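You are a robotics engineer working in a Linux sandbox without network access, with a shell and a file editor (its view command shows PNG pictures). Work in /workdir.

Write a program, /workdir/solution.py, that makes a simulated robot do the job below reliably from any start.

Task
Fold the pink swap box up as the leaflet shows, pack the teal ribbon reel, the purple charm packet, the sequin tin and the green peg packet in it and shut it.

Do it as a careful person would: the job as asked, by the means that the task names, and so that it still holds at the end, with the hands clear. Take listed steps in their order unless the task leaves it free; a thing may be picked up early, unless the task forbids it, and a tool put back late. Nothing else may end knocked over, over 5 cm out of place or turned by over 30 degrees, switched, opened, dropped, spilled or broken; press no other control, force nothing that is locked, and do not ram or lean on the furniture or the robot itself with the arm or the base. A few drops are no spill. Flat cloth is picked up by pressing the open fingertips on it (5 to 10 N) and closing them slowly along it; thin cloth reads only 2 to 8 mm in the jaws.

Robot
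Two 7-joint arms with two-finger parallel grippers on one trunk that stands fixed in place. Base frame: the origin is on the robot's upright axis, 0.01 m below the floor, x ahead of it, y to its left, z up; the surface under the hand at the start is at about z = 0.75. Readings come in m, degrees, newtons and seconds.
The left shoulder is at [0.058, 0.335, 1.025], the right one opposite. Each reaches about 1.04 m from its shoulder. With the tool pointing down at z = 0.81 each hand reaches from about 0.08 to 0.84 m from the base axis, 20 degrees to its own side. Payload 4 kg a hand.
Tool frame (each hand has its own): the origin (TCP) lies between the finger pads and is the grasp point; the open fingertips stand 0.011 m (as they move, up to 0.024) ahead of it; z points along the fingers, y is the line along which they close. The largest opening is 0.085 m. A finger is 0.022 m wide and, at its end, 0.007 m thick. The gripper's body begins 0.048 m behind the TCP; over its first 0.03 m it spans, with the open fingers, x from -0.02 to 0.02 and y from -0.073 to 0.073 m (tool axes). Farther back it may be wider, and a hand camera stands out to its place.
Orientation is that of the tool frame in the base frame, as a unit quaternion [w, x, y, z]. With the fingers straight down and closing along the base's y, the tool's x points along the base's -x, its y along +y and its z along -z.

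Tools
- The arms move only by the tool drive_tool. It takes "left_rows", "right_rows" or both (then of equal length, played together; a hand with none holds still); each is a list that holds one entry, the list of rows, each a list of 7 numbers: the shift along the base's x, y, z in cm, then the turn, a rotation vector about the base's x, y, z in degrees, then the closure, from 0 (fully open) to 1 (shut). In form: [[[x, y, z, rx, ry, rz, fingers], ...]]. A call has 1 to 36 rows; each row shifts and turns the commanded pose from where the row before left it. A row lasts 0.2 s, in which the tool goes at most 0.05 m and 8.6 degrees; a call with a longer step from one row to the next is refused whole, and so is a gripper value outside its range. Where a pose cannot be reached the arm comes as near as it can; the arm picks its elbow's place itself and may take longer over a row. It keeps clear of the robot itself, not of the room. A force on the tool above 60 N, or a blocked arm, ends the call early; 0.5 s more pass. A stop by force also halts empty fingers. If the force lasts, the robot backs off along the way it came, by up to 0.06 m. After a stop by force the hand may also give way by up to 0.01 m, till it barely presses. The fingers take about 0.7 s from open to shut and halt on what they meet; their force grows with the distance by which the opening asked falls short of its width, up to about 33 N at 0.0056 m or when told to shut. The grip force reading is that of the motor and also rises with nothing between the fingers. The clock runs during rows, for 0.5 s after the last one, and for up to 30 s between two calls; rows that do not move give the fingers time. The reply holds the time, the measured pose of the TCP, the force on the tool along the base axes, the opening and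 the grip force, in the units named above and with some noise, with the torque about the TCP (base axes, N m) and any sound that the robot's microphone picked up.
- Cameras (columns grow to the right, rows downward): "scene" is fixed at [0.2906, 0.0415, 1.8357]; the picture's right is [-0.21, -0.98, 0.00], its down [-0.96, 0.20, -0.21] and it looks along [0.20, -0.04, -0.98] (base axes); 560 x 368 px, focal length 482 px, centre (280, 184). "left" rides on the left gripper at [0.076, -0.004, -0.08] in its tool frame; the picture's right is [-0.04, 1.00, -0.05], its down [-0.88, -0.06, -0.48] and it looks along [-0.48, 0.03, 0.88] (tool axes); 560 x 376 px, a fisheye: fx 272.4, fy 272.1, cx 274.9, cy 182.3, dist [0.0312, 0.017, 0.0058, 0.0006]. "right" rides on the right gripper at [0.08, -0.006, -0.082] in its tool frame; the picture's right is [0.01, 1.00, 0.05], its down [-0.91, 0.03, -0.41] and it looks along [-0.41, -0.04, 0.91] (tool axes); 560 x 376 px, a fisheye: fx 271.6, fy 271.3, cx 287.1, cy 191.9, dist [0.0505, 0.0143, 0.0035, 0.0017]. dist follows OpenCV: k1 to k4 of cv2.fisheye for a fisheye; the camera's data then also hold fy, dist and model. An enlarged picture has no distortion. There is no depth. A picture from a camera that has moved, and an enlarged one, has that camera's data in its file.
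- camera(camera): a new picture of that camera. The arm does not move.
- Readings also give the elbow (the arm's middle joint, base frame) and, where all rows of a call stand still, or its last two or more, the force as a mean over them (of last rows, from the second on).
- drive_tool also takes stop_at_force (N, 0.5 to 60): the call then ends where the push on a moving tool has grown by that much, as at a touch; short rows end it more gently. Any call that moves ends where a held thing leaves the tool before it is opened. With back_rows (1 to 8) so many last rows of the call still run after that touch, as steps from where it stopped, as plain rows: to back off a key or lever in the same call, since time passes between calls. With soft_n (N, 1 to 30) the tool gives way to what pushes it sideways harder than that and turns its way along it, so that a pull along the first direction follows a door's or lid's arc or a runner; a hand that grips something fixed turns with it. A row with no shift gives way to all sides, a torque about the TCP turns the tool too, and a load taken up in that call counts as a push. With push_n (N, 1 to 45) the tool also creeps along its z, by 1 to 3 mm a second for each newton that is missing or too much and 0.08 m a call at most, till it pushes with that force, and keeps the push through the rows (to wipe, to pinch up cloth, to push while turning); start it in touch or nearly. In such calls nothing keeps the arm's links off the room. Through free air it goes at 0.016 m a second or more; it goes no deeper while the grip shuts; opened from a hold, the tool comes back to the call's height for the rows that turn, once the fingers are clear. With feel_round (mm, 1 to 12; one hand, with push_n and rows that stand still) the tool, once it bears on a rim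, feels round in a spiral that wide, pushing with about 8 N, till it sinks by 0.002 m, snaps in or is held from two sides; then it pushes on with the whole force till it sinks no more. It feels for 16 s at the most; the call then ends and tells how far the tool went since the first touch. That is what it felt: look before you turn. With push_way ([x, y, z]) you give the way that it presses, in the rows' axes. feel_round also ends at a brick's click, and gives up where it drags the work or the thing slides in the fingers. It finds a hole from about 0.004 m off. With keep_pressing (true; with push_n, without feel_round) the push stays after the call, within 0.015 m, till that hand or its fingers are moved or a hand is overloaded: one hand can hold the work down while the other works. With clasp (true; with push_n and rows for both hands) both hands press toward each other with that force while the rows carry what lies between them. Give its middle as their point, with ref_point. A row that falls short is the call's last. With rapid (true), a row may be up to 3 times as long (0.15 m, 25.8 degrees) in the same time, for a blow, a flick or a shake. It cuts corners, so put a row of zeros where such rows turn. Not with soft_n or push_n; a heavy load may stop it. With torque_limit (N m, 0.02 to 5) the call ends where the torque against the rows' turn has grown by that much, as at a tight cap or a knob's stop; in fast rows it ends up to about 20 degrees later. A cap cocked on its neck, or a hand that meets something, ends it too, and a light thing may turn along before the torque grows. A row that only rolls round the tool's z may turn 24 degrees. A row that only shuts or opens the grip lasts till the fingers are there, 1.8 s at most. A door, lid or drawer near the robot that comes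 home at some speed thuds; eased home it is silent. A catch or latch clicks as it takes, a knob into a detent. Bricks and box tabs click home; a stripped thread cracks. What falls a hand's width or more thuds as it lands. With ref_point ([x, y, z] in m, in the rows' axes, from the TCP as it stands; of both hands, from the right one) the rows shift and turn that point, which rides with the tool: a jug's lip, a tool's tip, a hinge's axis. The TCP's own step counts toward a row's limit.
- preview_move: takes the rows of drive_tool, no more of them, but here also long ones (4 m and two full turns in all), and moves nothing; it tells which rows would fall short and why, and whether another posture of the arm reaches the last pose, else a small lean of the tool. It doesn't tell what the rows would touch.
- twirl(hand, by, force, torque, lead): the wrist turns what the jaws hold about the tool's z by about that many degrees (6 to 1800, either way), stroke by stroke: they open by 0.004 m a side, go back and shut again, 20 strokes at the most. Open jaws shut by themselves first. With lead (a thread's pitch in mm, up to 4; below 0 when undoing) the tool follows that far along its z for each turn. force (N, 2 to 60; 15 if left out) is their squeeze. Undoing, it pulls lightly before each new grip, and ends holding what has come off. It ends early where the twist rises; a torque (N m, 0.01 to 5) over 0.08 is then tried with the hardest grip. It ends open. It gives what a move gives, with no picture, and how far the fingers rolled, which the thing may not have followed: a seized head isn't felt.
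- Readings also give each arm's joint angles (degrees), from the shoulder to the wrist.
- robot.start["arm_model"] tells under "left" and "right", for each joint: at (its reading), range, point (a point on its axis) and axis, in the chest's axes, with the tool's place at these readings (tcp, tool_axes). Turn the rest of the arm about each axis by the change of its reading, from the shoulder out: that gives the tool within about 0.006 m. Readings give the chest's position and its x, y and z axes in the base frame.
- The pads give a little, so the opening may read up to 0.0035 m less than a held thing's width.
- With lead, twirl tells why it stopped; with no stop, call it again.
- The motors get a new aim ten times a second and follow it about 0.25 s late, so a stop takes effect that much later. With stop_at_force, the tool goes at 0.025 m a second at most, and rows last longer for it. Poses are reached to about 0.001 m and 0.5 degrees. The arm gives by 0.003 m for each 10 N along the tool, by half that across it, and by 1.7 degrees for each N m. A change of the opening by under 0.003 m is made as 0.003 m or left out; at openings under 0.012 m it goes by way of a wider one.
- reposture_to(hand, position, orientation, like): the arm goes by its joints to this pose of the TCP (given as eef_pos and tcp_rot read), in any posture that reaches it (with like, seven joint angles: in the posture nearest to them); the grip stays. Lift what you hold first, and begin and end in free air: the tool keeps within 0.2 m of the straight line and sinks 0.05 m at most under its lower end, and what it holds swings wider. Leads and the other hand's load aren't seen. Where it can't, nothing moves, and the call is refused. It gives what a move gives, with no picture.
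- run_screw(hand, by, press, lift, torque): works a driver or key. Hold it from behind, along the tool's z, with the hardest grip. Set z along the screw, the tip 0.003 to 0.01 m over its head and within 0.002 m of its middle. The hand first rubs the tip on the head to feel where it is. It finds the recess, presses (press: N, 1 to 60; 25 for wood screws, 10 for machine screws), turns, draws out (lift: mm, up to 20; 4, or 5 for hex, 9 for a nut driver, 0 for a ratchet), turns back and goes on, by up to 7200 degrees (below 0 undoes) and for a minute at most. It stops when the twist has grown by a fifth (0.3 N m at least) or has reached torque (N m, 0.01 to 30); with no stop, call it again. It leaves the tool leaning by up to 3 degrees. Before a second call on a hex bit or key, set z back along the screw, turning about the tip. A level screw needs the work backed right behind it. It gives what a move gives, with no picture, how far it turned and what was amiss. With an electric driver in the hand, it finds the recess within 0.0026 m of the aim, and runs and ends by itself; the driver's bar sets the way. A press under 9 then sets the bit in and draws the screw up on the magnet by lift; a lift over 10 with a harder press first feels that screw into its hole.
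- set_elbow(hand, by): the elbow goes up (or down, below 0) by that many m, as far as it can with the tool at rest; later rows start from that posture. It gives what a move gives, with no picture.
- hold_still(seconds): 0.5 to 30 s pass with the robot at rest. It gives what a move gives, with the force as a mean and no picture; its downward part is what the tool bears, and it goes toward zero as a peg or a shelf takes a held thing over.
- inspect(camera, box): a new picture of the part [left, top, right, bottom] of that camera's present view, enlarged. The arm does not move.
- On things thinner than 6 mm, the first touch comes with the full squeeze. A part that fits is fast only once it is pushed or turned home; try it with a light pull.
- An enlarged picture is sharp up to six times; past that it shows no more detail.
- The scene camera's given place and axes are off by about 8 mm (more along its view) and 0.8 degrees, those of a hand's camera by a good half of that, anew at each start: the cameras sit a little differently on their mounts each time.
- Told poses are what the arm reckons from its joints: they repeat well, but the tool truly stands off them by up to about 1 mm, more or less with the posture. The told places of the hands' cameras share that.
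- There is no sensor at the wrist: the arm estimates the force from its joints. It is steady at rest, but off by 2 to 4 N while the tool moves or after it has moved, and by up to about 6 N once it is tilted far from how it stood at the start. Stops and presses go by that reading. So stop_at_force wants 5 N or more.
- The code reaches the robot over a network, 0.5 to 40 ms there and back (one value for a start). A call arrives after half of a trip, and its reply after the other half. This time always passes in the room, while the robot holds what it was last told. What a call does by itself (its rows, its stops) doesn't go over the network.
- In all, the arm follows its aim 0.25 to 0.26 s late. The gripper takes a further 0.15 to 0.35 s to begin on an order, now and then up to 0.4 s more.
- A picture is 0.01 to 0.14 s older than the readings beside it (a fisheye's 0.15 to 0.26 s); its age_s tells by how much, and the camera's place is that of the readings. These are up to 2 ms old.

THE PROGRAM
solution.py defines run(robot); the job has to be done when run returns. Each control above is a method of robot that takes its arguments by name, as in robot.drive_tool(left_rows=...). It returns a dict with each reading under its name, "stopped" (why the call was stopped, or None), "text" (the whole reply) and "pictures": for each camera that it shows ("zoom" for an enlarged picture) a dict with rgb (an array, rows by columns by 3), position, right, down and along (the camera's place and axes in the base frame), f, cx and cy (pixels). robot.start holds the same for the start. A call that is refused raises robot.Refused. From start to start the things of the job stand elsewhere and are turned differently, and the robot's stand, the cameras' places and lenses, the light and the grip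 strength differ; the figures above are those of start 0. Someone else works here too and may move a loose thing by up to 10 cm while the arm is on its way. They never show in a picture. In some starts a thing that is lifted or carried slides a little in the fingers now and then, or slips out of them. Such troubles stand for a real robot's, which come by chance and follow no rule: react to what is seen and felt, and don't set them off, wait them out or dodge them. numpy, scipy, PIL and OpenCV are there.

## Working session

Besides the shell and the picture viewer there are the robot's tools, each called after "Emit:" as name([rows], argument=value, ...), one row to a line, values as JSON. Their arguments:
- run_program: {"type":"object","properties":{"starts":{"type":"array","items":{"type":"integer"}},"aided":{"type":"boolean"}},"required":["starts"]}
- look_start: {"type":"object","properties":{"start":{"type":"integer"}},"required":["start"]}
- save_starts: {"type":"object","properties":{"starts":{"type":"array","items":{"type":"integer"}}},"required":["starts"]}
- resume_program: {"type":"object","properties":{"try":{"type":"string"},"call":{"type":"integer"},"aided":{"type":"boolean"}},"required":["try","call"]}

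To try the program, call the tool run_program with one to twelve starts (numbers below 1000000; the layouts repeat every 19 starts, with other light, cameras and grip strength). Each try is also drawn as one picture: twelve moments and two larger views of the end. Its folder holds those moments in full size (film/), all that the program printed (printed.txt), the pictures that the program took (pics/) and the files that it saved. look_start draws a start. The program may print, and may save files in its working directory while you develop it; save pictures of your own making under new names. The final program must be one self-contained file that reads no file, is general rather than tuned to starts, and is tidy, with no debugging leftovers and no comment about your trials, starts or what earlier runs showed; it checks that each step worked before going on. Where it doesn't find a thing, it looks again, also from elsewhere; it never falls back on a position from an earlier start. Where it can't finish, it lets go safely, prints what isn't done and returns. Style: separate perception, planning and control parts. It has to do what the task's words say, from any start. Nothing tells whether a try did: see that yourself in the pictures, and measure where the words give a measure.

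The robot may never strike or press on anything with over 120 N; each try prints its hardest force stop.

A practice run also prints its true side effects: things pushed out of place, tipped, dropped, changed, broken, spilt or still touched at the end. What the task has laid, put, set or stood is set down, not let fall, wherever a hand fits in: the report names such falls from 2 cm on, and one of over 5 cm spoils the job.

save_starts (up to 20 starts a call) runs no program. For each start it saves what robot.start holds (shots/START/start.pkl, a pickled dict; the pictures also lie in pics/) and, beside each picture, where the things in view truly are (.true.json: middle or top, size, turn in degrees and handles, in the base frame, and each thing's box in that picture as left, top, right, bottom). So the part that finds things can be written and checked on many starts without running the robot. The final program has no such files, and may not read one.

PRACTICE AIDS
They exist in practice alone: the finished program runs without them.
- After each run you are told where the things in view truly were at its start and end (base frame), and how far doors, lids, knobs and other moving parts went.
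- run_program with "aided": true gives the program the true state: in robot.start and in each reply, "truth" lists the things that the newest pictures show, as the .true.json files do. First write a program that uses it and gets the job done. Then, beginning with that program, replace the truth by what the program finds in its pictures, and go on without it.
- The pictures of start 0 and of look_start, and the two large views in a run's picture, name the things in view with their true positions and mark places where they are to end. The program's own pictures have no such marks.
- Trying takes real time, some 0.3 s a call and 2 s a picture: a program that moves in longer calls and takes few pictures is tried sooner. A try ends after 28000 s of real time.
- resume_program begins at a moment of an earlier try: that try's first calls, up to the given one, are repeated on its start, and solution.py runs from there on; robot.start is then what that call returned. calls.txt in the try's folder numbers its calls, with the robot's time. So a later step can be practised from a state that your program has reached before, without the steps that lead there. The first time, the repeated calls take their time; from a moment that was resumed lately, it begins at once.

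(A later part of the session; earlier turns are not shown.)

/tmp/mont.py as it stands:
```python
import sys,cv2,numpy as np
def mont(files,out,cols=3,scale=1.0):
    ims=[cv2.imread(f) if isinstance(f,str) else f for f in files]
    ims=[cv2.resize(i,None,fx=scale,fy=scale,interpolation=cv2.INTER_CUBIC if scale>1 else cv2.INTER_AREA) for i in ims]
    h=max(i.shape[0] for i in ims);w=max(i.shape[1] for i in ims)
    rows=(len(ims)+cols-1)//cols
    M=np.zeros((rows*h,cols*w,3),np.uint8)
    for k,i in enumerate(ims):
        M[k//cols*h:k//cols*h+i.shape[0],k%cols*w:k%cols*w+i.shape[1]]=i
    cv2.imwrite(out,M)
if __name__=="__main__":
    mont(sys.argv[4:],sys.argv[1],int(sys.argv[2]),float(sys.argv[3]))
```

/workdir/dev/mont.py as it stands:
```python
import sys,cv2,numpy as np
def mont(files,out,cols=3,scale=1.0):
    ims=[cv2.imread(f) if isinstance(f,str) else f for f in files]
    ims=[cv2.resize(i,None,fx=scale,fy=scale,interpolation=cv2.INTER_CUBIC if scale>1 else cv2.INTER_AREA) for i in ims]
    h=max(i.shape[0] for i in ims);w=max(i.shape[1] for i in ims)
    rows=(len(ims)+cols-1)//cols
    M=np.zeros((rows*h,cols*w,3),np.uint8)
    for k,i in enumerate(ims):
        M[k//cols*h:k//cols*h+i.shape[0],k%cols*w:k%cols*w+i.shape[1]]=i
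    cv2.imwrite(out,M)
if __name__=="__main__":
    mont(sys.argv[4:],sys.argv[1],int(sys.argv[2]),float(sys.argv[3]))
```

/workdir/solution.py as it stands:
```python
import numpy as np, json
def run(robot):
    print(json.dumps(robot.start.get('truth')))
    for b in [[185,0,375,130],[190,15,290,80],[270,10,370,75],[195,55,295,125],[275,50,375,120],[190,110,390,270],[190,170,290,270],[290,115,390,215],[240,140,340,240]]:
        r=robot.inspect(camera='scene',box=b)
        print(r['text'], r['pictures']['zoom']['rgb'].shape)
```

Emit:
run_program(starts=[5], aided=true)

```text
start 5: the program ran to its end; ended at 0 s after 9 calls; force stops 0; side effects: none; picture: runs/002_start5/film.png
truly, at the start (base frame, m): pink swap box middle [0.493, 0.102, 0.733], turned -159.0 degrees; teal ribbon reel middle [0.634, 0.286, 0.741], turned 174.0 degrees; pink swap box inside top [0.494, 0.1, 0.734], turned -159.0 degrees; purple charm packet middle [0.834, 0.324, 0.74], turned -97.0 degrees; sequin tin middle [0.363, -0.269, 0.741], turned 164.0 degrees; green peg packet middle [0.373, -0.128, 0.74], turned 5.0 degrees; pink swap box right lid wing middle [0.482, -0.137, 0.733], turned to 0.0 degrees (shut 90.0, open 0.0); pink swap box lid flap middle [0.606, -0.195, 0.733], turned to 0.0 degrees (shut 90.0, open 0.0); pink swap box lid middle [0.57, -0.1, 0.733], turned to 0.0 degrees (shut 90.0, open 0.0); pink swap box inner wall middle [0.434, 0.256, 0.733], turned to 0.0 degrees (shut 90.0, open 0.0); pink swap box wall top middle [0.444, 0.231, 0.733], turned to -0.0 degrees (shut 90.0, open 0.0); pink swap box front wall middle [0.453, 0.205, 0.733], turned to -0.0 degrees (shut 90.0, open 0.0); pink swap box left front ear middle [0.551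, 0.244, 0.733], turned to -0.0 degrees (shut 90.0, open 0.0); pink swap box right back ear middle [0.434, -0.039, 0.733], turned to 0.0 degrees (shut 90.0, open 0.0); pink swap box right front ear middle [0.354, 0.169, 0.733], turned to -0.0 degrees (shut 90.0, open 0.0); pink swap box back wall middle [0.533, -0.002, 0.733], turned to -0.0 degrees (shut 90.0, open 0.0)
truly, at the end (base frame, m): pink swap box middle [0.493, 0.102, 0.733], turned -159.0 degrees; teal ribbon reel middle [0.634, 0.286, 0.741], turned 174.0 degrees; pink swap box inside top [0.494, 0.1, 0.734], turned -159.0 degrees; purple charm packet middle [0.834, 0.324, 0.74], turned -97.0 degrees; sequin tin middle [0.363, -0.269, 0.741], turned 164.0 degrees; green peg packet middle [0.373, -0.128, 0.74], turned 5.0 degrees; pink swap box right lid wing middle [0.482, -0.137, 0.733], turned to 0.0 degrees (shut 90.0, open 0.0); pink swap box lid flap middle [0.606, -0.195, 0.733], turned to 0.0 degrees (shut 90.0, open 0.0); pink swap box lid middle [0.57, -0.1, 0.733], turned to 0.0 degrees (shut 90.0, open 0.0); pink swap box inner wall middle [0.434, 0.256, 0.733], turned to 0.0 degrees (shut 90.0, open 0.0); pink swap box wall top middle [0.444, 0.231, 0.733], turned to -0.0 degrees (shut 90.0, open 0.0); pink swap box front wall middle [0.453, 0.205, 0.733], turned to -0.0 degrees (shut 90.0, open 0.0); pink swap box left front ear middle [0.551, 0.244, 0.733], turned to -0.0 degrees (shut 90.0, open 0.0); pink swap box right back ear middle [0.434, -0.039, 0.733], turned to 0.0 degrees (shut 90.0, open 0.0); pink swap box right front ear middle [0.354, 0.169, 0.733], turned to -0.0 degrees (shut 90.0, open 0.0); pink swap box back wall middle [0.533, -0.002, 0.733], turned to -0.0 degrees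 (shut 90.0, open 0.0)
truly, parts that move: pink swap box right lid wing turns from 90 (shut) to 0 (open) degrees: 0 at the start, 0 to 0 on the way, 0 at the end; pink swap box lid flap turns from 90 (shut) to 0 (open) degrees: 0 at the start, 0 to 0 on the way, 0 at the end; pink swap box lid turns from 90 (shut) to 0 (open) degrees: 0 at the start, 0 to 0 on the way, 0 at the end; pink swap box inner wall turns from 90 (shut) to 0 (open) degrees: 0 at the start, 0 to 0 on the way, 0 at the end; pink swap box wall top turns from 90 (shut) to 0 (open) degrees: -0 at the start, -0 to -0 on the way, -0 at the end; pink swap box front wall turns from 90 (shut) to 0 (open) degrees: -0 at the start, -0 to -0 on the way, -0 at the end; pink swap box left front ear turns from 90 (shut) to 0 (open) degrees: -0 at the start, -0 to -0 on the way, -0 at the end; pink swap box right back ear turns from 90 (shut) to 0 (open) degrees: 0 at the start, 0 to 0 on the way, 0 at the end
36, 0.93, 0.0], "pivot": [0.498, -0.128, 0.733], "now": 0.0, "shut_open": [90.0, 0.0]}, {"name": "pink swap box lid flap", "centre": [0.606, -0.195, 0.733], "handles": [[0.611, -0.206, 0.733]], "moves": "turns", "axis": [-0.93, -0.36, 0.0], "pivot": [0.599, -0.176, 0.733], "now": 0.0, "shut_open": [90.0, 0.0]}, {"name": "pink swap box lid", "centre": [0.57, -0.1, 0.733], "moves": "turns", "axis": [-0.93, -0.36, 0.0], "pivot": [0.541, -0.024, 0.733], "now": 0.0, "shut_open": [90.0, 0.0]}, {"name": "pink swap box inner wall", "centre": [0.434, 0.256, 0.733], "handles": [[0.428, 0.27, 0.733]], "moves": "turns", "axis": [0.93, 0.36, 0.0], "pivot": [0.442, 0.234, 0.733], "now": 0.0, "shut_open": [90.0, 0.0]}, {"name": "pink swap box wall top", "centre": [0.444, 0.231, 0.733], "moves": "turns", "axis": [0.93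, 0.36, 0.0], "pivot": [0.445, 0.227, 0.733], "now": -0.0, "shut_open": [90.0, 0.0]}, {"name": "pink swap box front wall", "centre": [0.453, 0.205, 0.733], "moves": "turns", "axis": [0.93, 0.36, 0.0], "pivot": [0.462, 0.183, 0.733], "now": -0.0, "shut_open": [90.0, 0.0]}, {"name": "pink swap box left front ear", "centre": [0.551, 0.244, 0.733], "handles": [[0.534, 0.262, 0.733]], "moves": "turns", "axis": [0.93, 0.36, 0.0], "pivot": [0.562, 0.217, 0.733], "now": -0.0, "shut_open": [90.0, 0.0]}, {"name": "pink swap box right back ear", "centre": [0.434, -0.039, 0.733], "handles": [[0.445, -0.057, 0.733]], "moves": "turns", "axis": [-0.93, -0.36, 0.0], "pivot": [0.423, -0.014, 0.733], "now": 0.0, "shut_open": [90.0, 0.0]}, {"name": "pink swap box right front ear", "centre": [0.354, 0.169, 0.733], "handles": [[0.35, 0.192, 0.733]], "moves": "turns", "axis": [0.93, 0.36, 0.0], "pivot": [0.364, 0.141, 0.733], "now": -0.0, "shut_open": [90.0, 0.0]}, {"name": "pink swap box back wall", "centre": [0.533, -0.002, 0.733], "moves": "turns", "axis": [-0.93, -0.36, 0.0], "pivot": [0.524, 0.021, 0.733], "now": -0.0, "shut_open": [90.0, 0.0]}]
2.83 times; it has an f, cx and cy of its own (368, 560, 3)
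5.60 times; it has an f, cx and cy of its own (368, 560, 3)
5.60 times; it has an f, cx and cy of its own (368, 560, 3)
5.26 times; it has an f, cx and cy of its own (368, 560, 3)
5.26 times; it has an f, cx and cy of its own (368, 560, 3)
2.30 times; it has an f, cx and cy of its own (368, 560, 3)
3.68 times; it has an f, cx and cy of its own (368, 560, 3)
3.68 times; it has an f, cx and cy of its own (368, 560, 3)
3.68 times; it has an f, cx and cy of its own (368, 560, 3)
```

```bash
cd /workdir; ls -R runs/002_start5; cat runs/002_start5/calls.txt; P=runs/002_start5/pics; python3 dev/mont.py v/a.png 2 1.6 $(ls $P/*zoom*.png | sed -n 2,5p);  python3 dev/mont.py v/b.png 2 1.6 $(ls $P/*zoom*.png | sed -n 6,9p)
```

```text
runs/002_start5:
calls.txt
film
film.png
pics
printed.txt
solution.py

runs/002_start5/film:
00_0s.png
01_0s.png
02_0s.png
03_0s.png
04_0s.png
05_0s.png
06_0s.png
07_0s.png
08_0s.png
09_0s.png
10_0s.png
11_0s.png

runs/002_start5/pics:
000_left.json
000_left.png
000_right.json
000_right.png
000_scene.json
000_scene.png
001_zoom.json
001_zoom.png
002_zoom.json
002_zoom.png
003_zoom.json
003_zoom.png
004_zoom.json
004_zoom.png
005_zoom.json
005_zoom.png
006_zoom.json
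006_zoom.png
007_zoom.json
007_zoom.png
008_zoom.json
008_zoom.png
009_zoom.json
009_zoom.png
1 0.0 s inspect
2 0.0 s inspect
3 0.1 s inspect
4 0.1 s inspect
5 0.1 s inspect
6 0.1 s inspect
7 0.1 s inspect
8 0.1 s inspect
9 0.1 s inspect
```

View /workdir/v/a.png

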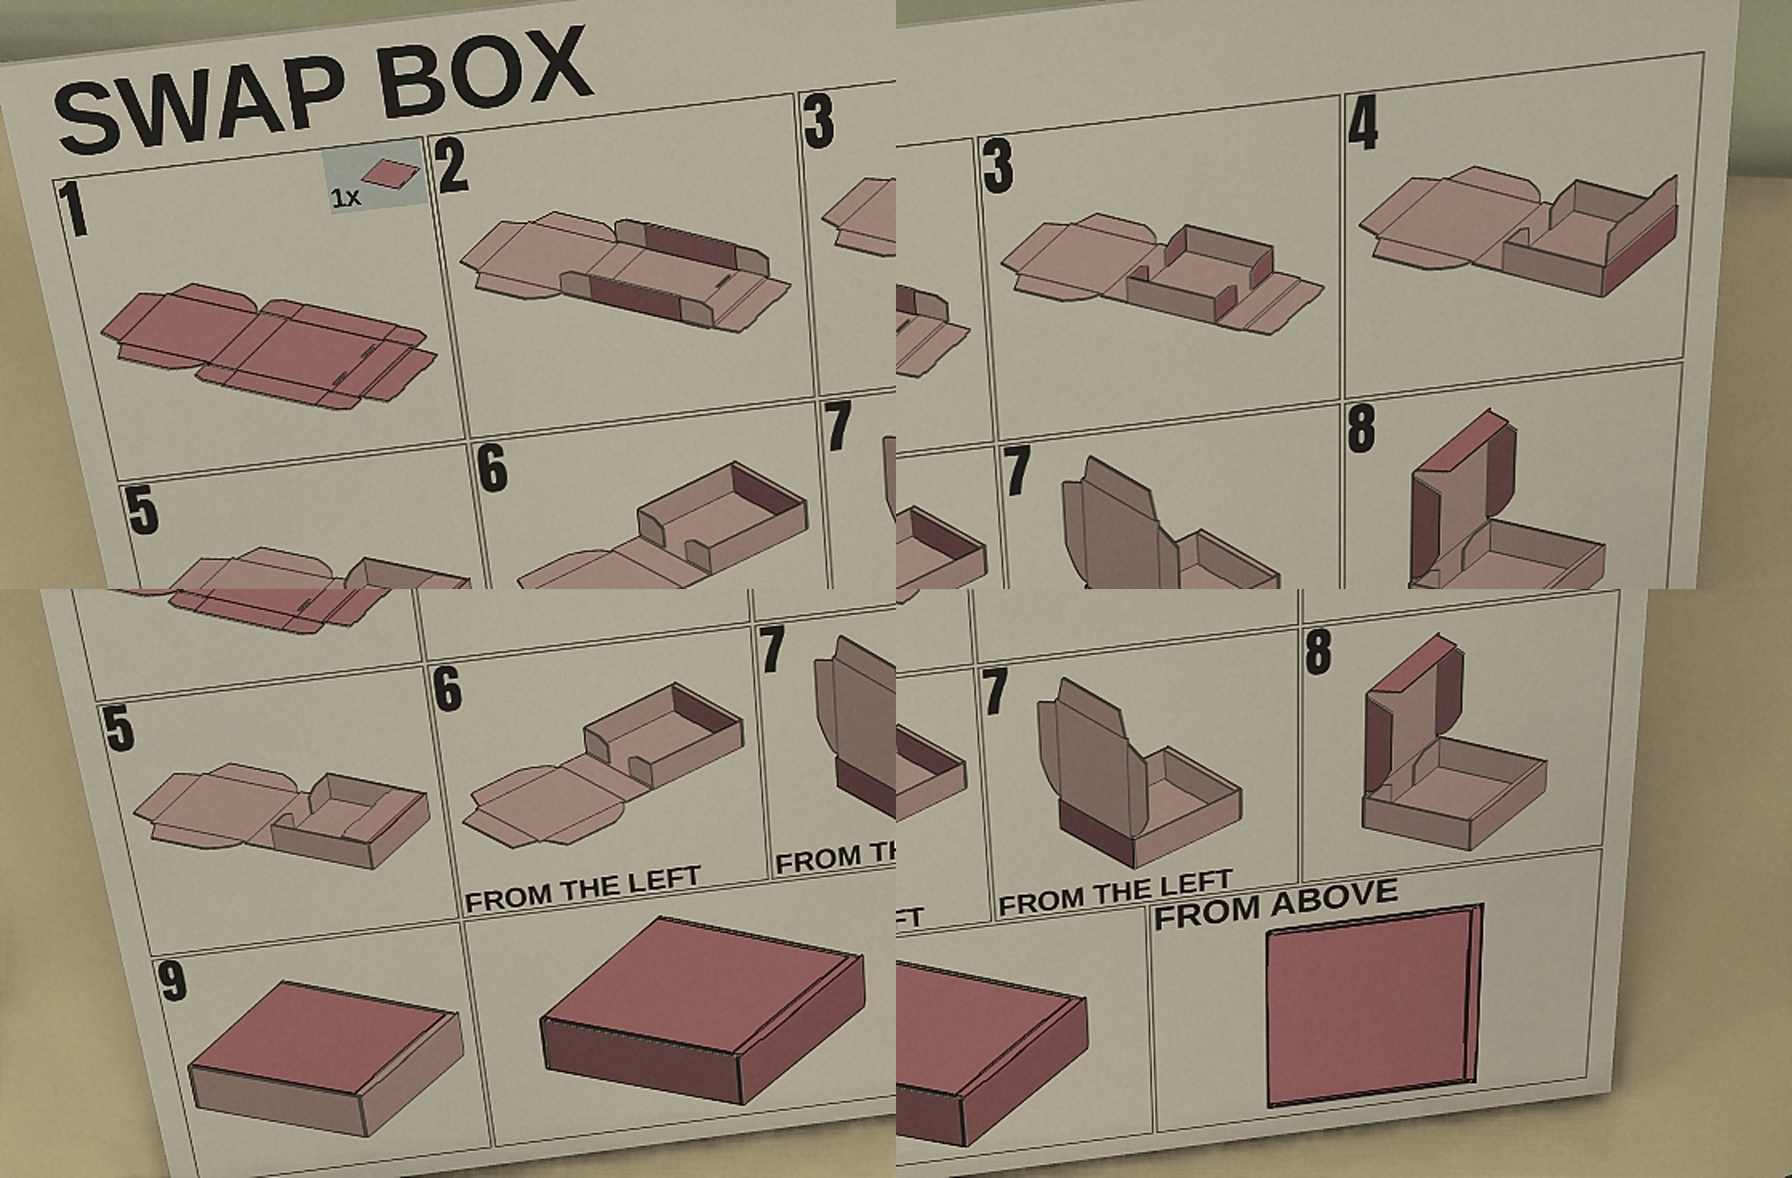

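View /workdir/v/b.png

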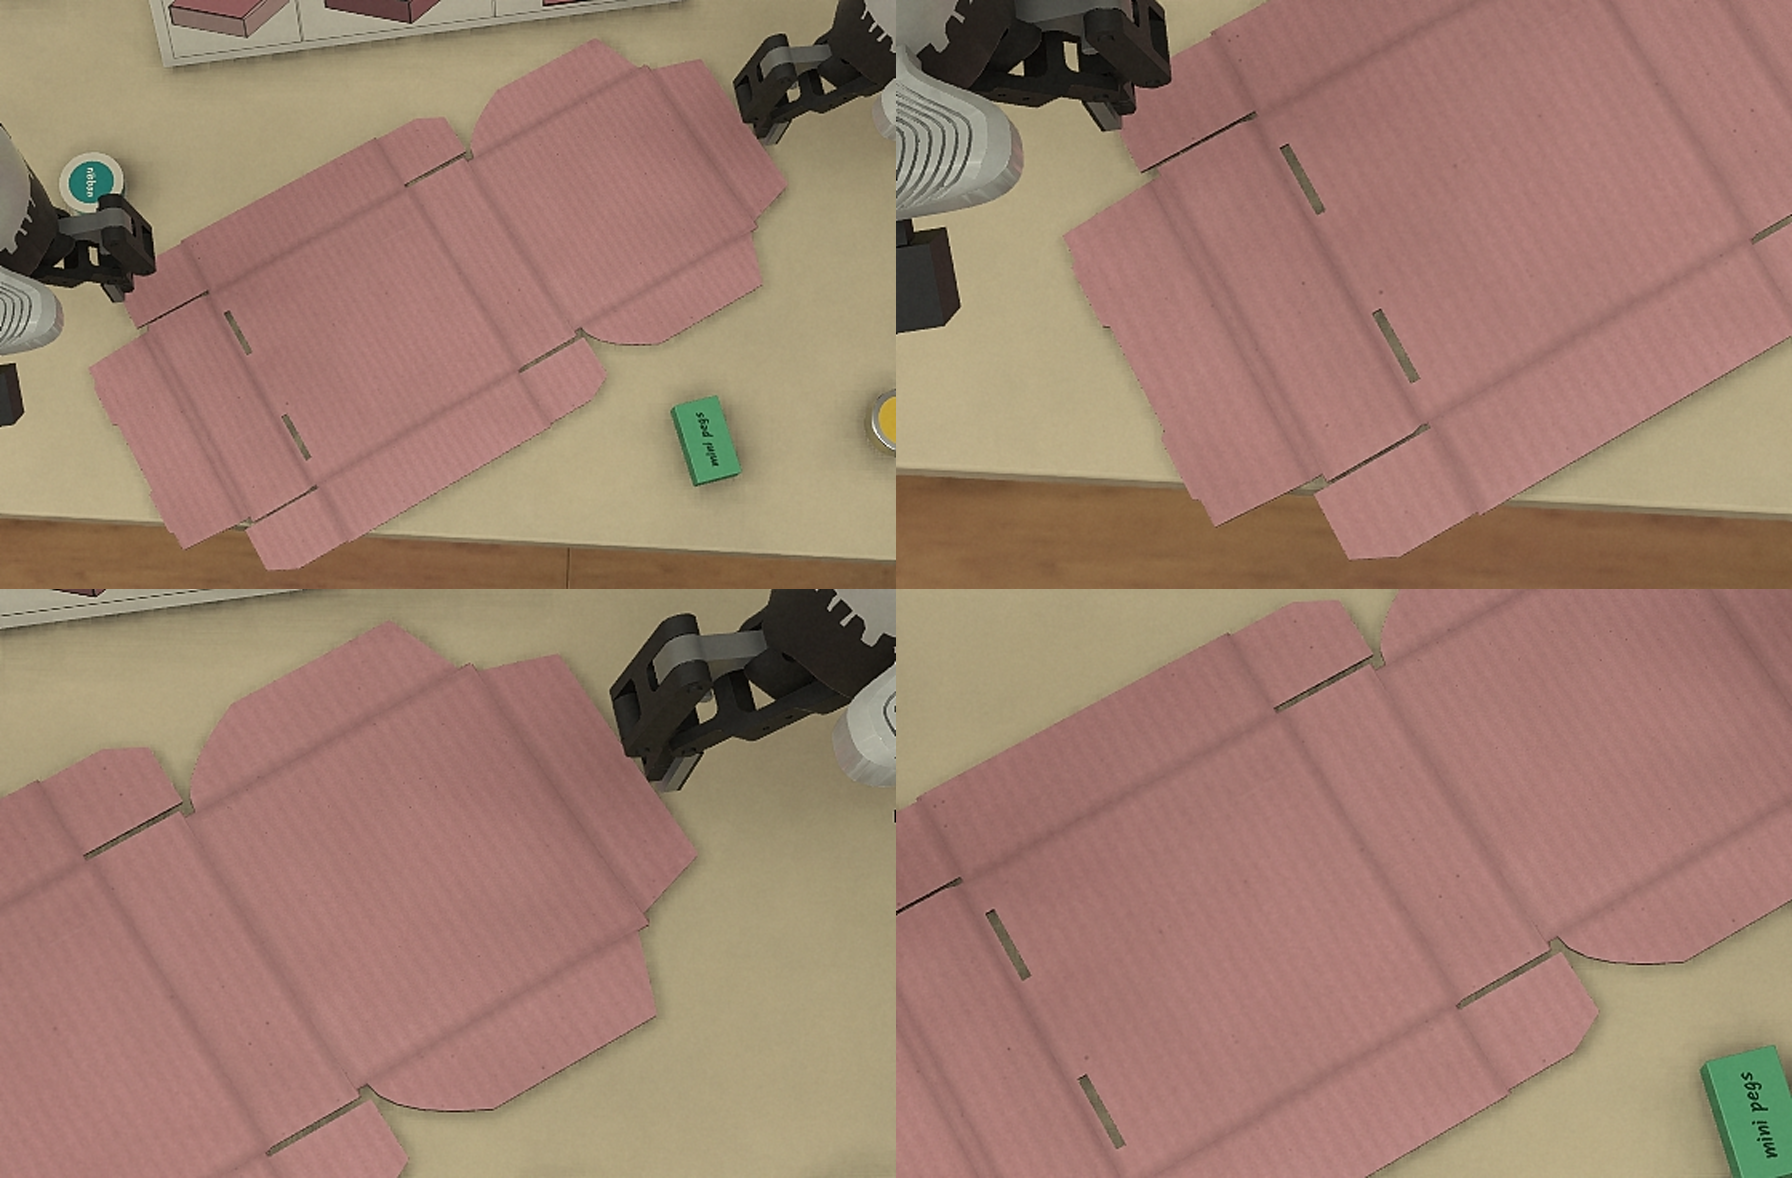

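```bash
cd /workdir
cat > dev/cam.py <<'E'
import numpy as np, cv2, json, pickle
def project(p, P):
    P=np.asarray(P,float)-np.asarray(p['position'])
    x=P@np.asarray(p['right']);y=P@np.asarray(p['down']);z=P@np.asarray(p['along'])
    if p.get('model')=='fisheye':
        r=np.hypot(x,y)+1e-12;th=np.arctan2(r,z);k=p['dist']
        d=th*(1+k[0]*th**2+k[1]*th**4+k[2]*th**6+k[3]*th**8)
        return np.stack([p['cx']+p['f']*d*x/r,p['cy']+p['fy']*d*y/r],-1)
    z=np.where(z>1e-3,z,1e-3)
    return np.stack([p['cx']+p['f']*x/z,p['cy']+p.get('fy',p['f'])*y/z],-1)
def load(f):
    p=json.load(open(f[:-4]+'.json'));p['rgb']=cv2.imread(f)[...,::-1].copy();return p
def ortho(p,o,a,b,ra,rb,res):
    A,B=np.meshgrid(np.arange(ra[0],ra[1],res),np.arange(rb[0],rb[1],res))
    P=np.asarray(o)+A[...,None]*np.asarray(a)+B[...,None]*np.asarray(b)
    uv=(project(p,P)-0.5).astype(np.float32)
    return cv2.remap(p['rgb'],uv[...,0],uv[...,1],cv2.INTER_LINEAR)
def truth(s):
    T={}
    for c in ['scene','left','right']:
        for t in json.load(open(f'/workdir/shots/{s}/pics/000_{c}.true.json'))['things']: T[t['name'].replace('pink swap box ','')]=t
    return T
E
python3 - <<'E'
import sys; sys.path.insert(0,'dev')
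from cam import *; from mont import mont
from collections import defaultdict
D=defaultdict(list); ims=[]
for s in range(19):
    T=truth(s); c=np.array(T['pink swap box']['centre'])
    pts=[(T[n][k]) for n in ['front wall','inner wall','wall top','lid','lid flap','back wall'] if n in T for k in ['centre','pivot']]
    pts=np.array(pts)[:,:2]; u=np.linalg.svd(pts-pts.mean(0))[2][0]
    y=np.radians(T['pink swap box']['yaw']); u*=np.sign(u@[np.sin(y),-np.cos(y)]); v=np.array([-u[1],u[0]])
    for n,t in T.items():
        if 'moves' in t:
            for k in ['centre','pivot']:
                d=np.array(t[k])-c; D[n,k].append([d[:2]@u,d[:2]@v,t[k][2]-T['pink swap box']['foot_top_z'][0]])
    D['z','top'].append([T['pink swap box']['foot_top_z'][1]-T['pink swap box']['foot_top_z'][0],c[2]-T['pink swap box']['foot_top_z'][0],0])
    if s in (0,5): print(s,c,np.degrees(np.arctan2(u[1],u[0])))
    p=load(f'shots/{s}/pics/000_scene.png')
    im=ortho(p,[0,0,c[2]],[0,-1,0],[-1,0,0],(-0.8,0.8),(-1.15,-0.15),0.004)[...,::-1].copy()
    for x in np.arange(0.2,1.2,0.2): cv2.line(im,(0,int((1.15-x)/0.004)),(8,int((1.15-x)/0.004)),(0,0,255))
    cv2.putText(im,str(s),(10,20),0,0.7,(0,0,255),2); ims.append(im)
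    d=pickle.load(open(f'shots/{s}/start.pkl','rb')); print(s,d['left_eef_pos'],d['right_eef_pos'],d['left_joint angles'],np.round(p['position'],2),p['f'],d['chest position'][2],[ (d['pictures'][h].get('model'),d['pictures'][h]['f']) for h in ('left','right')])
mont(ims,'v/a.png',4)
for k in sorted(D): print(k,np.round(np.mean(D[k],0)*1000,1),np.round(np.std(D[k],0)*1000,1))
E
```

```text
0 [0.48  0.058 0.751] 93.57314235754001
0 [0.5012, 0.2091, 1.027] [0.4228, -0.181, 1.0647] [-17.8, 30.8, -54.6, 82.1, 25.0, 79.9, 142.7] [0.29 0.04 1.84] 481.7 1.0248 [('fisheye', 272.4), ('fisheye', 271.6)]
1 [0.4456, 0.1157, 1.0718] [0.4599, -0.2888, 1.0153] [15.0, 19.3, -20.2, 79.6, 6.6, 82.2, 144.9] [0.48 0.57 1.55] 453.9 1.0247 [('fisheye', 271.3), ('fisheye', 271.3)]
2 [0.5278, 0.3388, 0.9977] [0.4306, -0.1609, 1.0554] [28.7, 28.4, 47.1, 86.3, -21.1, 74.6, -159.4] [ 0.16 -0.18  1.82] 450.6 1.0249 [('fisheye', 272.0), ('fisheye', 271.8)]
3 [0.4435, 0.1232, 1.0437] [0.4761, -0.3679, 0.9627] [3.3, 21.8, -36.4, 84.4, 13.0, 78.0, 139.5] [ 0.39 -0.05  1.85] 346.1 1.0248 [('fisheye', 265.8), ('fisheye', 268.5)]
4 [0.4772, 0.4077, 1.0208] [0.4504, -0.0939, 1.0512] [31.3, 24.6, 61.9, 92.2, -22.2, 76.6, -146.4] [ 0.03 -0.23  2.11] 505.5 1.0246 [('fisheye', 276.1), ('fisheye', 246.3)]
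5 [0.493 0.102 0.733] 110.91097890413391
5 [0.4662, 0.279, 1.0154] [0.5085, -0.1911, 0.9942] [-15.0, 18.1, -29.4, 93.2, 9.3, 71.1, 163.8] [0.2  0.11 1.78] 391.5 1.0249 [('fisheye', 253.3), ('fisheye', 252.9)]
6 [0.4649, 0.4334, 1.0251] [0.4525, -0.0797, 1.0816] [13.9, 18.0, 38.6, 92.3, -11.7, 73.7, -153.5] [0.11 0.06 1.78] 505.5 1.0249 [('fisheye', 235.6), ('fisheye', 270.4)]
7 [0.4599, 0.0132, 0.974] [0.4828, -0.4415, 1.0177] [33.5, 30.9, -7.8, 78.6, 4.2, 70.7, 138.3] [ 0.41 -0.22  1.76] 445.3 1.0249 [('fisheye', 239.6), ('fisheye', 272.7)]
8 [0.5217, 0.1521, 0.9818] [0.5405, -0.3178, 0.9847] [-3.5, 34.4, -42.2, 80.2, 23.2, 74.2, 139.9] [0.33 0.09 1.81] 505.5 1.0248 [('fisheye', 273.1), ('fisheye', 256.8)]
9 [0.5029, 0.2066, 1.0394] [0.5047, -0.2006, 0.9974] [-13.3, 27.9, -46.5, 80.0, 20.2, 80.5, 146.8] [ 0.2  -0.18  2.15] 505.5 1.0247 [('fisheye', 247.0), ('fisheye', 245.4)]
10 [0.5136, 0.1785, 1.0058] [0.4238, -0.1789, 1.0749] [-6.4, 30.5, -40.9, 80.9, 20.0, 76.0, 144.6] [0.11 0.8  1.49] 380.9 1.0249 [('fisheye', 268.6), ('fisheye', 246.0)]
11 [0.4917, 0.3891, 1.0523] [0.4488, -0.1008, 1.0601] [28.7, 22.7, 54.3, 85.4, -18.5, 81.2, -153.7] [-0.11  1.    1.53] 505.5 1.0248 [('fisheye', 271.9), ('fisheye', 271.9)]
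12 [0.5858, 0.378, 0.9815] [0.5043, -0.2021, 0.9972] [26.8, 43.2, 64.2, 75.3, -38.2, 84.1, -145.6] [ 0.19 -0.15  1.77] 466.8 1.0247 [('fisheye', 258.8), ('fisheye', 243.6)]
13 [0.4929, 0.2302, 0.9795] [0.446, -0.1117, 1.0803] [-24.0, 34.0, -60.0, 90.6, 30.4, 73.2, 139.2] [0.24 0.14 1.85] 324.7 1.0248 [('fisheye', 278.6), ('fisheye', 275.9)]
14 [0.4682, 0.2762, 1.076] [0.4274, -0.1681, 1.0655] [-36.9, 28.1, -70.9, 83.4, 26.5, 87.1, 146.8] [0.27 0.01 1.78] 496.3 1.0249 [('fisheye', 250.7), ('fisheye', 237.5)]
15 [0.5214, 0.347, 1.0276] [0.3741, -0.0374, 1.0262] [-40.7, 39.4, -72.5, 80.9, 37.3, 86.2, 150.1] [0.35 0.12 1.79] 317.4 1.0248 [('fisheye', 246.3), ('fisheye', 256.7)]
16 [0.4493, 0.0968, 1.0759] [0.4785, -0.2583, 1.0583] [16.4, 21.3, -21.7, 76.2, 7.8, 84.0, 142.3] [ 0.24 -0.11  1.84] 494.8 1.0249 [('fisheye', 264.9), ('fisheye', 267.6)]
17 [0.4865, 0.2429, 1.0601] [0.521, -0.155, 1.007] [-31.7, 39.4, -82.9, 81.4, 39.2, 92.1, 132.4] [0.12 0.11 2.06] 505.5 1.0249 [('fisheye', 246.5), ('fisheye', 240.2)]
18 [0.4844, 0.5367, 1.0104] [0.3751, 0.0324, 1.0865] [-1.9, 26.4, 37.8, 83.6, -16.3, 75.6, -139.2] [0.3  0.18 1.84] 413.0 1.0247 [('fisheye', 265.1), ('fisheye', 239.3)]
('back wall', 'centre') [-1.109e+02  1.000e-01  1.500e+00] [0.4 0.4 0.5]
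('back wall', 'pivot') [-86.7   0.    1.5] [0.4 0.4 0.5]
('front wall', 'centre') [110.8   0.    1.6] [0.4 0.5 0.5]
('front wall', 'pivot') [86.6  0.   1.6] [0.4 0.5 0.5]
('inner wall', 'centre') [165.3   0.    1.6] [0.3 0.5 0.5]
('inner wall', 'pivot') [1.413e+02 1.000e-01 1.600e+00] [0.3 0.4 0.5]
('left back ear', 'centre') [-110.3 -105.1    1.3] [0.5 0.4 0.5]
('left back ear', 'pivot') [ -83.2 -106.1    1.3] [0.5 0.4 0.5]
('left front ear', 'centre') [ 112.6 -105.4    1.6] [0.4 0.4 0.5]
('left front ear', 'pivot') [  83.2 -106.2    1.6] [0.3 0.5 0.5]
('left lid wing', 'centre') [-219.4  -95.5    1.5] [0.4 0.4 0.5]
('left lid wing', 'pivot') [-216.3  -76.9    1.5] [0.5 0.4 0.5]
('left side', 'centre') [   0.2 -105.8    1.6] [0.5 0.5 0.5]
('left side', 'pivot') [  0.1 -81.5   1.6] [0.4 0.5 0.5]
('lid', 'centre') [-2.162e+02  1.000e-01  1.600e+00] [0.4 0.3 0.5]
('lid', 'pivot') [-134.5    0.2    1.6] [0.3 0.4 0.5]
('lid flap', 'centre') [-3.171e+02  1.000e-01  1.600e+00] [0.5 0.5 0.5]
('lid flap', 'pivot') [-297.5   -0.     1.6] [0.4 0.4 0.5]
('right back ear', 'centre') [-110.2  105.5    1.7] [0.3 0.4 0.5]
('right back ear', 'pivot') [-83.2 106.4   1.7] [0.3 0.3 0.5]
('right front ear', 'centre') [112.4 105.7   1.6] [0.3 0.4 0.5]
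('right front ear', 'pivot') [ 83.1 106.4   1.6] [0.4 0.4 0.5]
('right lid wing', 'centre') [-219.5   95.7    1.6] [0.3 0.5 0.5]
('right lid wing', 'pivot') [-216.5   76.9    1.6] [0.4 0.4 0.5]
('right side', 'centre') [1.000e-01 1.057e+02 1.800e+00] [0.3 0.4 0.4]
('right side', 'pivot') [-0.1 81.6  1.8] [0.2 0.4 0.4]
('wall top', 'centre') [1.381e+02 1.000e-01 1.600e+00] [0.3 0.5 0.5]
('wall top', 'pivot') [1.346e+02 1.000e-01 1.600e+00] [0.5 0.4 0.5]
('z', 'top') [3.  1.6 0. ] [0.  0.5 0. ]
```

View /workdir/v/a.png

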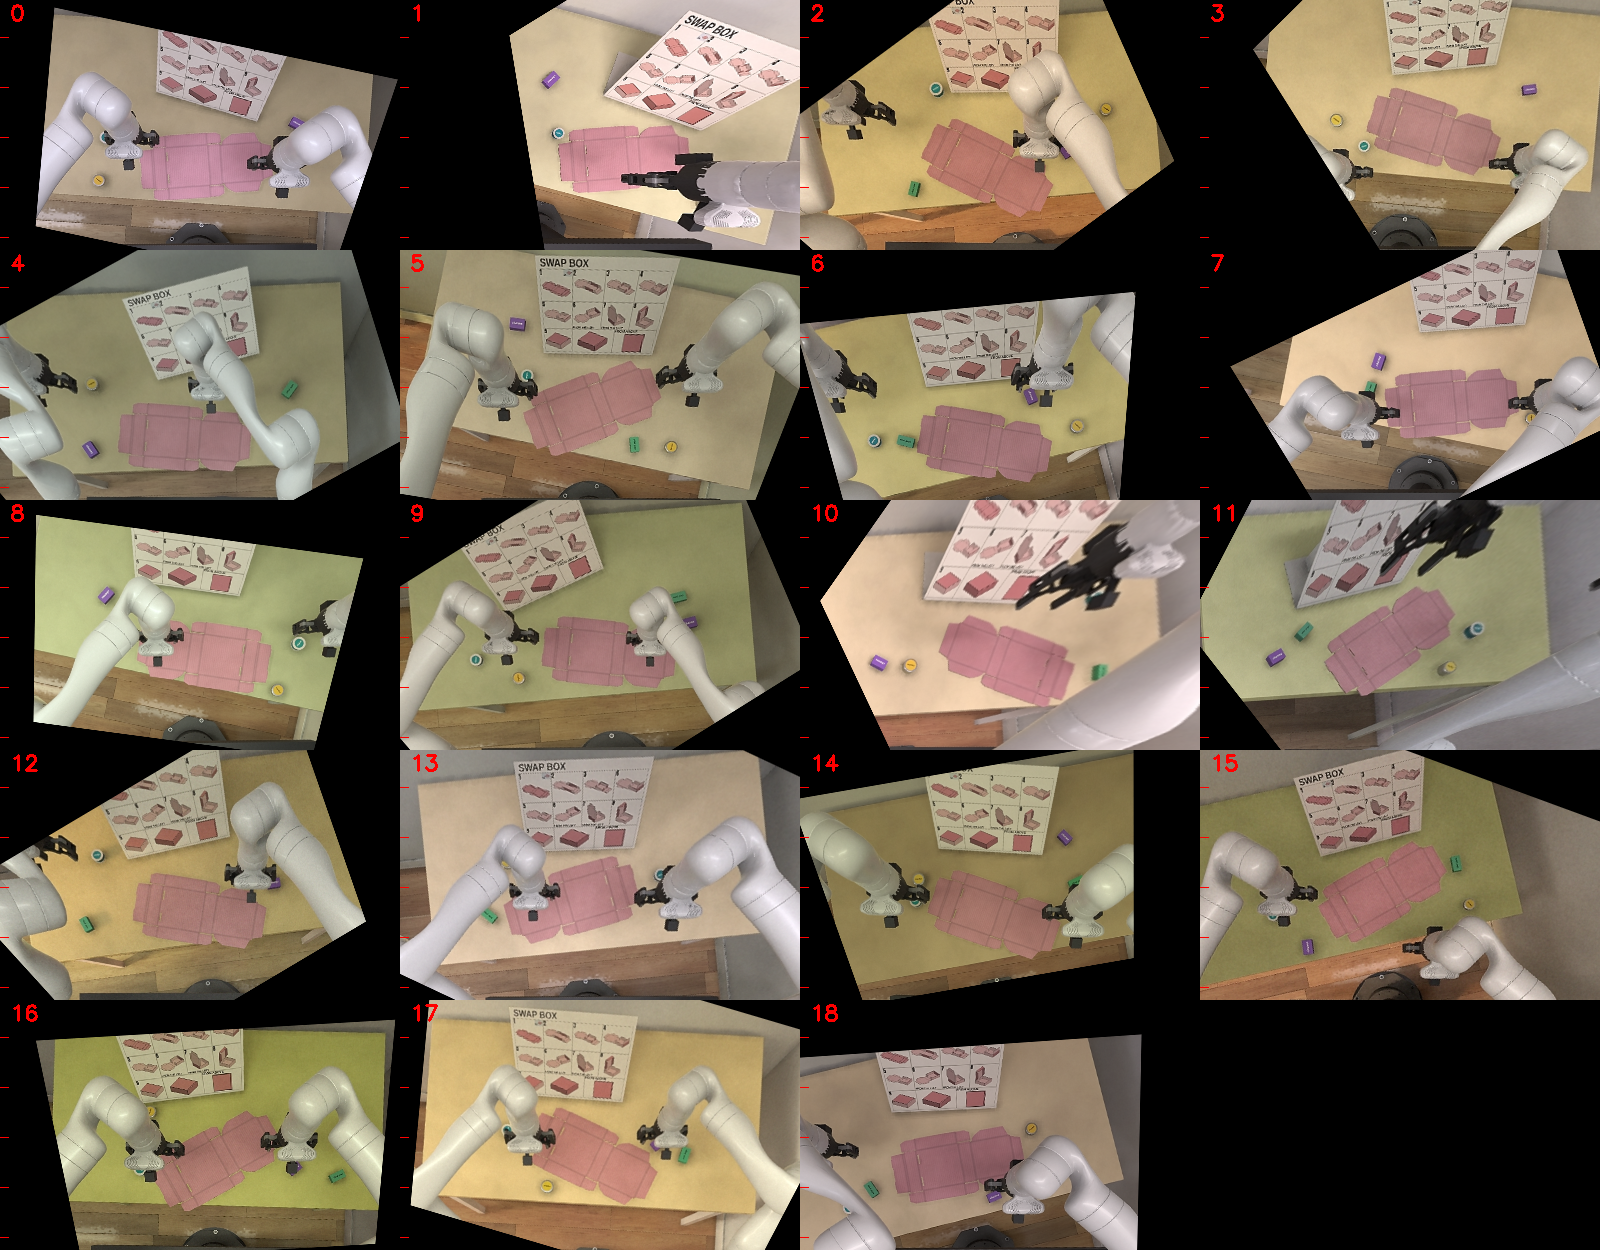

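```bash
cd /workdir; cat > dev/lib0.py <<'E'
import numpy as np, json, time
from scipy.spatial.transform import Rotation as Rot
H=('left','right')
def q2R(q): return Rot.from_quat([q[1],q[2],q[3],q[0]]).as_matrix()
def rv(v): return Rot.from_rotvec(np.radians(v)).as_matrix()
DOWN=np.diag([-1.,1,-1])
class Ctl:
    def __init__(s,robot):
        s.r=robot; s.n=0; s.T={}; s.take(robot.start)
        s.cmd={h:[s.pos(h),s.rot(h),float(np.clip(1-s.last[h+'_finger_gap']/0.085,0,1))] for h in H}
    def pos(s,h): return np.array(s.last[h+'_eef_pos'])
    def rot(s,h): return q2R(s.last[h+'_tcp_rot'])
    def force(s,h): return np.array(s.last[h+'_contact_force'])
    def take(s,r):
        if 'left_eef_pos' in r: s.last=r
        s.new={t['name'].replace('pink swap box ',''):t for t in r.get('truth') or []}
        s.T.update(s.new); return r
    def call(s,name,**k):
        s.n+=1; return s.take(getattr(s.r,name)(**k))
    def sync(s,h): s.cmd[h][0]=s.pos(h); s.cmd[h][1]=s.rot(h)
    def move(s,way,step=0.04,turn=8,still=0,**opt):
        hs=[h for h in H if any(h in w for w in way)]; rows={h:[] for h in hs}
        for w in way:
            tg={h:[(c if t is None else t) for c,t in zip(s.cmd[h],(list(w.get(h,[]))+[None]*3)[:3])] for h in hs}
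            d={h:(np.array(tg[h][0])-s.cmd[h][0],np.degrees(Rot.from_matrix(tg[h][1]@s.cmd[h][1].T).as_rotvec())) for h in hs}
            n=max(1,max(int(np.ceil(max(np.linalg.norm(a)/w.get('step',step),np.linalg.norm(b)/turn)-1e-6)) for a,b in d.values()))
            for h in hs:
                rows[h]+=[[*map(float,d[h][0]/n*100),*map(float,d[h][1]/n),float(tg[h][2])]]*n; s.cmd[h]=[np.array(tg[h][0]),tg[h][1],tg[h][2]]
        for h in hs: rows[h]+=[[0.]*6+[float(s.cmd[h][2])]]*still
        for i in range(0,len(rows[hs[0]]),36):
            r=s.call('drive_tool',**{h+'_rows':[rows[h][i:i+36]] for h in hs},**opt)
            if r['stopped']:
                print('  stopped:',r['stopped'])
                for h in hs: s.sync(h)
                break
        return r
    def go(s,h,p=None,R=None,g=None,**k): return s.move([{h:(p,R,g)}],**k)
    def ang(s): return ' '.join(f"{n}={t['now']:.0f}" for n,t in s.new.items() if 'now' in t and abs(t['now'])>0.4)
    def show(s,tag,h):
        b=s.T['pink swap box']
        print(s.n,tag,h,np.round(s.pos(h)*1000,1),'err',np.round((s.pos(h)-s.cmd[h][0])*1000,1),'F',s.force(h),'|',s.ang(),b['centre'],b['yaw'],b.get('tilt'))
E
cat > dev/e1.py <<'E'
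def run(robot):
    C=Ctl(robot); t0=time.time()
    c=np.array([0.48,0.058,0.75]); a=np.radians(93.57); u=np.array([np.cos(a),np.sin(a),0]); v=np.array([-u[1],u[0],0]); z=np.array([0,0,1.])
    B=lambda x,y,h: c+(x*u+y*v+h*z)/1000
    R=rv([0,0,3.57])@DOWN
    r=C.move([{'left':(B(30,-145,60),R,1),'right':(B(-250,0,200),R,1)}],still=3)
    print(r['text'],r.keys(),r['pictures'].keys(),time.time()-t0)
    for y in (-145,-115):
        C.go('left',B(30,y,40))
        r=C.go('left',B(30,y,15),step=0.001,stop_at_force=6); C.show('touch','left')
        if y==-145: print(r['text'])
        for i in range(4):
            C.go('left',C.cmd['left'][0]+z*0.001,still=2); C.show('up','left')
        C.go('left',B(30,y,40)); C.show('up','left')
    print(time.time()-t0)
E
cat dev/lib0.py dev/e1.py > solution.py
```

```text
(no output)
```

Emit:
run_program(starts=[0], aided=true)

```text
start 0: the program ran to its end; ended at 23 s after 15 calls; force stops 0; side effects: none; picture: runs/003_start0/film.png
truly, at the start (base frame, m): pink swap box middle [0.48, 0.058, 0.751], turned -176.0 degrees; teal ribbon reel middle [0.595, 0.382, 0.759], turned 146.0 degrees; pink swap box inside top [0.48, 0.057, 0.753], turned -176.0 degrees; purple charm packet middle [0.643, -0.376, 0.759], turned -118.0 degrees; sequin tin middle [0.426, 0.412, 0.76], turned 52.0 degrees; green peg packet middle [0.497, -0.311, 0.758], turned 176.0 degrees; pink swap box wall top middle [0.471, 0.196, 0.751], turned to -0.0 degrees (shut 90.0, open 0.0); pink swap box inner wall middle [0.47, 0.223, 0.751], turned to 0.0 degrees (shut 90.0, open 0.0); pink swap box front wall middle [0.473, 0.169, 0.751], turned to -0.0 degrees (shut 90.0, open 0.0); pink swap box left front ear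 middle [0.578, 0.177, 0.751], turned to -0.0 degrees (shut 90.0, open 0.0); pink swap box right front ear middle [0.368, 0.164, 0.751], turned to -0.0 degrees (shut 90.0, open 0.0); pink swap box right lid wing middle [0.398, -0.167, 0.751], turned to 0.0 degrees (shut 90.0, open 0.0); pink swap box lid middle [0.493, -0.158, 0.751], turned to 0.0 degrees (shut 90.0, open 0.0); pink swap box left side middle [0.585, 0.065, 0.751], turned to 0.0 degrees (shut 90.0, open 0.0); pink swap box lid flap middle [0.5, -0.258, 0.751], turned to 0.0 degrees (shut 90.0, open 0.0); pink swap box right back ear middle [0.382, -0.058, 0.751], turned to 0.0 degrees (shut 90.0, open 0.0)
truly, at the end (base frame, m): pink swap box middle [0.48, 0.058, 0.751], turned -176.0 degrees; teal ribbon reel middle [0.595, 0.382, 0.759], turned 146.0 degrees; pink swap box inside top [0.48, 0.057, 0.753], turned -176.0 degrees; purple charm packet middle [0.643, -0.376, 0.759], turned -118.0 degrees; sequin tin middle [0.426, 0.412, 0.76], turned 52.0 degrees; green peg packet middle [0.497, -0.311, 0.758], turned 176.0 degrees; pink swap box left side middle [0.585, 0.065, 0.751], turned to -0.0 degrees (shut 90.0, open 0.0); pink swap box left front ear middle [0.578, 0.177, 0.751], turned to 0.0 degrees (shut 90.0, open 0.0); pink swap box left back ear middle [0.592, -0.045, 0.751], turned to 0.0 degrees (shut 90.0, open 0.0); pink swap box front wall middle [0.473, 0.169, 0.751], turned to 0.0 degrees (shut 90.0, open 0.0); pink swap box wall top middle [0.471, 0.196, 0.751], turned to 0.0 degrees (shut 90.0, open 0.0); pink swap box inner wall middle [0.47, 0.223, 0.751], turned to 0.0 degrees (shut 90.0, open 0.0); pink swap box back wall middle [0.487, -0.052, 0.751], turned to -0.0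 degrees (shut 90.0, open 0.0); pink swap box lid middle [0.493, -0.158, 0.751], turned to 0.0 degrees (shut 90.0, open 0.0); pink swap box lid flap middle [0.5, -0.258, 0.751], turned to 0.0 degrees (shut 90.0, open 0.0); pink swap box left lid wing middle [0.589, -0.155, 0.751], turned to 0.0 degrees (shut 90.0, open 0.0)
truly, parts that move: pink swap box wall top turns from 90 (shut) to 0 (open) degrees: -0 at the start, -0 to -0 on the way, 0 at the end; pink swap box inner wall turns from 90 (shut) to 0 (open) degrees: 0 at the start, 0 to 0 on the way, 0 at the end; pink swap box front wall turns from 90 (shut) to 0 (open) degrees: -0 at the start, -0 to -0 on the way, 0 at the end; pink swap box left front ear turns from 90 (shut) to 0 (open) degrees: -0 at the start, -0 to -0 on the way, 0 at the end; pink swap box right front ear turns from 90 (shut) to 0 (open) degrees: -0 at the start, -0 to -0 on the way, -0 at the end; pink swap box right lid wing turns from 90 (shut) to 0 (open) degrees: 0 at the start, 0 to 0 on the way, 0 at the end; pink swap box lid turns from 90 (shut) to 0 (open) degrees: 0 at the start, 0 to 0 on the way, 0 at the end; pink swap box left side turns from 90 (shut) to 0 (open) degrees: 0 at the start, 0 to 0 on the way, -0 at the end
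 hand): the force on the tool changed by as much as was asked; the commanded pose now lies on the row's line, as far along as the tool got
3 touch left [622.9  97.2 773.6] err [0. 0. 0.] F [-0.2  1.8  0. ] |  [0.48, 0.058, 0.751] -176.0 0
time_s: 8.0
left_eef_pos: [0.6229, 0.0972, 0.7736]
left_tcp_rot: [0.0, -0.03, 1.0, 0.0]
left_contact_force: [-0.2, 1.8, 0.0]
left_ft_torque: [0.08, 0.11, -0.16]
left_finger_gap: 0.0
left_grasp_force: 25.5
left_joint angles: [5.0, 62.7, -39.5, 67.0, 39.3, 63.2, 130.5]
left_elbow: [0.431, 0.304, 1.2219]
right_eef_pos: [0.4958, -0.1913, 0.9495]
right_tcp_rot: [-0.001, -0.03, 1.0, 0.0]
right_contact_force: [0.3, 0.1, -0.2]
right_ft_torque: [-0.02, -0.07, 0.04]
right_finger_gap: 0.0
right_grasp_force: 26.7
right_joint angles: [-6.5, 30.2, -36.9, 91.4, 19.4, 65.0, 148.4]
right_elbow: [0.2661, -0.36, 1.3901]
left joints allow a turn about the tool's z of: [50.0, -360.0]
chest position: [0.0001, -0.0001, 1.0248]
chest axes: [[1.0, 0.0, 0.0], [0.0, 1.0, 0.0], [0.0, 0.0, 1.0]]
stopped in row 21 (left hand): the force on the tool changed by as much as was asked; the commanded pose now lies on the row's line, as far along as the tool got
4 up left [623.1  97.1 774.6] err [ 0.2 -0.1  0. ] F [-0.6  0.7 -1.1] |  [0.48, 0.058, 0.751] -176.0 0
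5 up left [623.1  97.1 776. ] err [ 0.2 -0.1  0.4] F [-0.6  1.1 -1. ] |  [0.48, 0.058, 0.751] -176.0 0
6 up left [623.1  97.1 776.9] err [ 0.2 -0.1  0.3] F [-1.4  2.2 -0.3] |  [0.48, 0.058, 0.751] -176.0 0
7 up left [623.3  97.4 778.1] err [0.4 0.2 0.5] F [-0.1  1.6  0.2] |  [0.48, 0.058, 0.751] -176.0 0
8 up left [623.1  97.1 789.6] err [ 0.2  0.1 -0.4] F [ 2.9 -1.1 -1.3] |  [0.48, 0.058, 0.751] -176.0 0
  stopped: stopped in row 19 (left hand): the force on the tool changed by as much as was asked; the commanded pose now lies on the row's line, as far along as the tool got
10 touch left [593.1  95.7 776.6] err [0. 0. 0.] F [ 0.8 -0.1 -0.9] |  [0.48, 0.058, 0.751] -176.0 0
11 up left [592.9  95.6 777.8] err [-0.2 -0.1  0.2] F [ 0.1 -0.9 -2.6] |  [0.48, 0.058, 0.751] -176.0 0
12 up left [593.3  95.5 778.8] err [ 0.2 -0.2  0.2] F [ 1.2  0.3 -2.3] |  [0.48, 0.058, 0.751] -176.0 0
13 up left [593.2  95.5 779.9] err [ 0.1 -0.2  0.3] F [ 1.4 -0.6 -2.2] |  [0.48, 0.058, 0.751] -176.0 0
14 up left [593.1  95.8 780.8] err [0.  0.1 0.2] F [ 0.8 -0.4 -1.8] |  [0.48, 0.058, 0.751] -176.0 0
15 up left [592.6  94.3 790.3] err [-0.3 -0.8  0.3] F [-0.4  0.8 -2.1] |  [0.48, 0.058, 0.751] -176.0 0
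20.45174527168274
```

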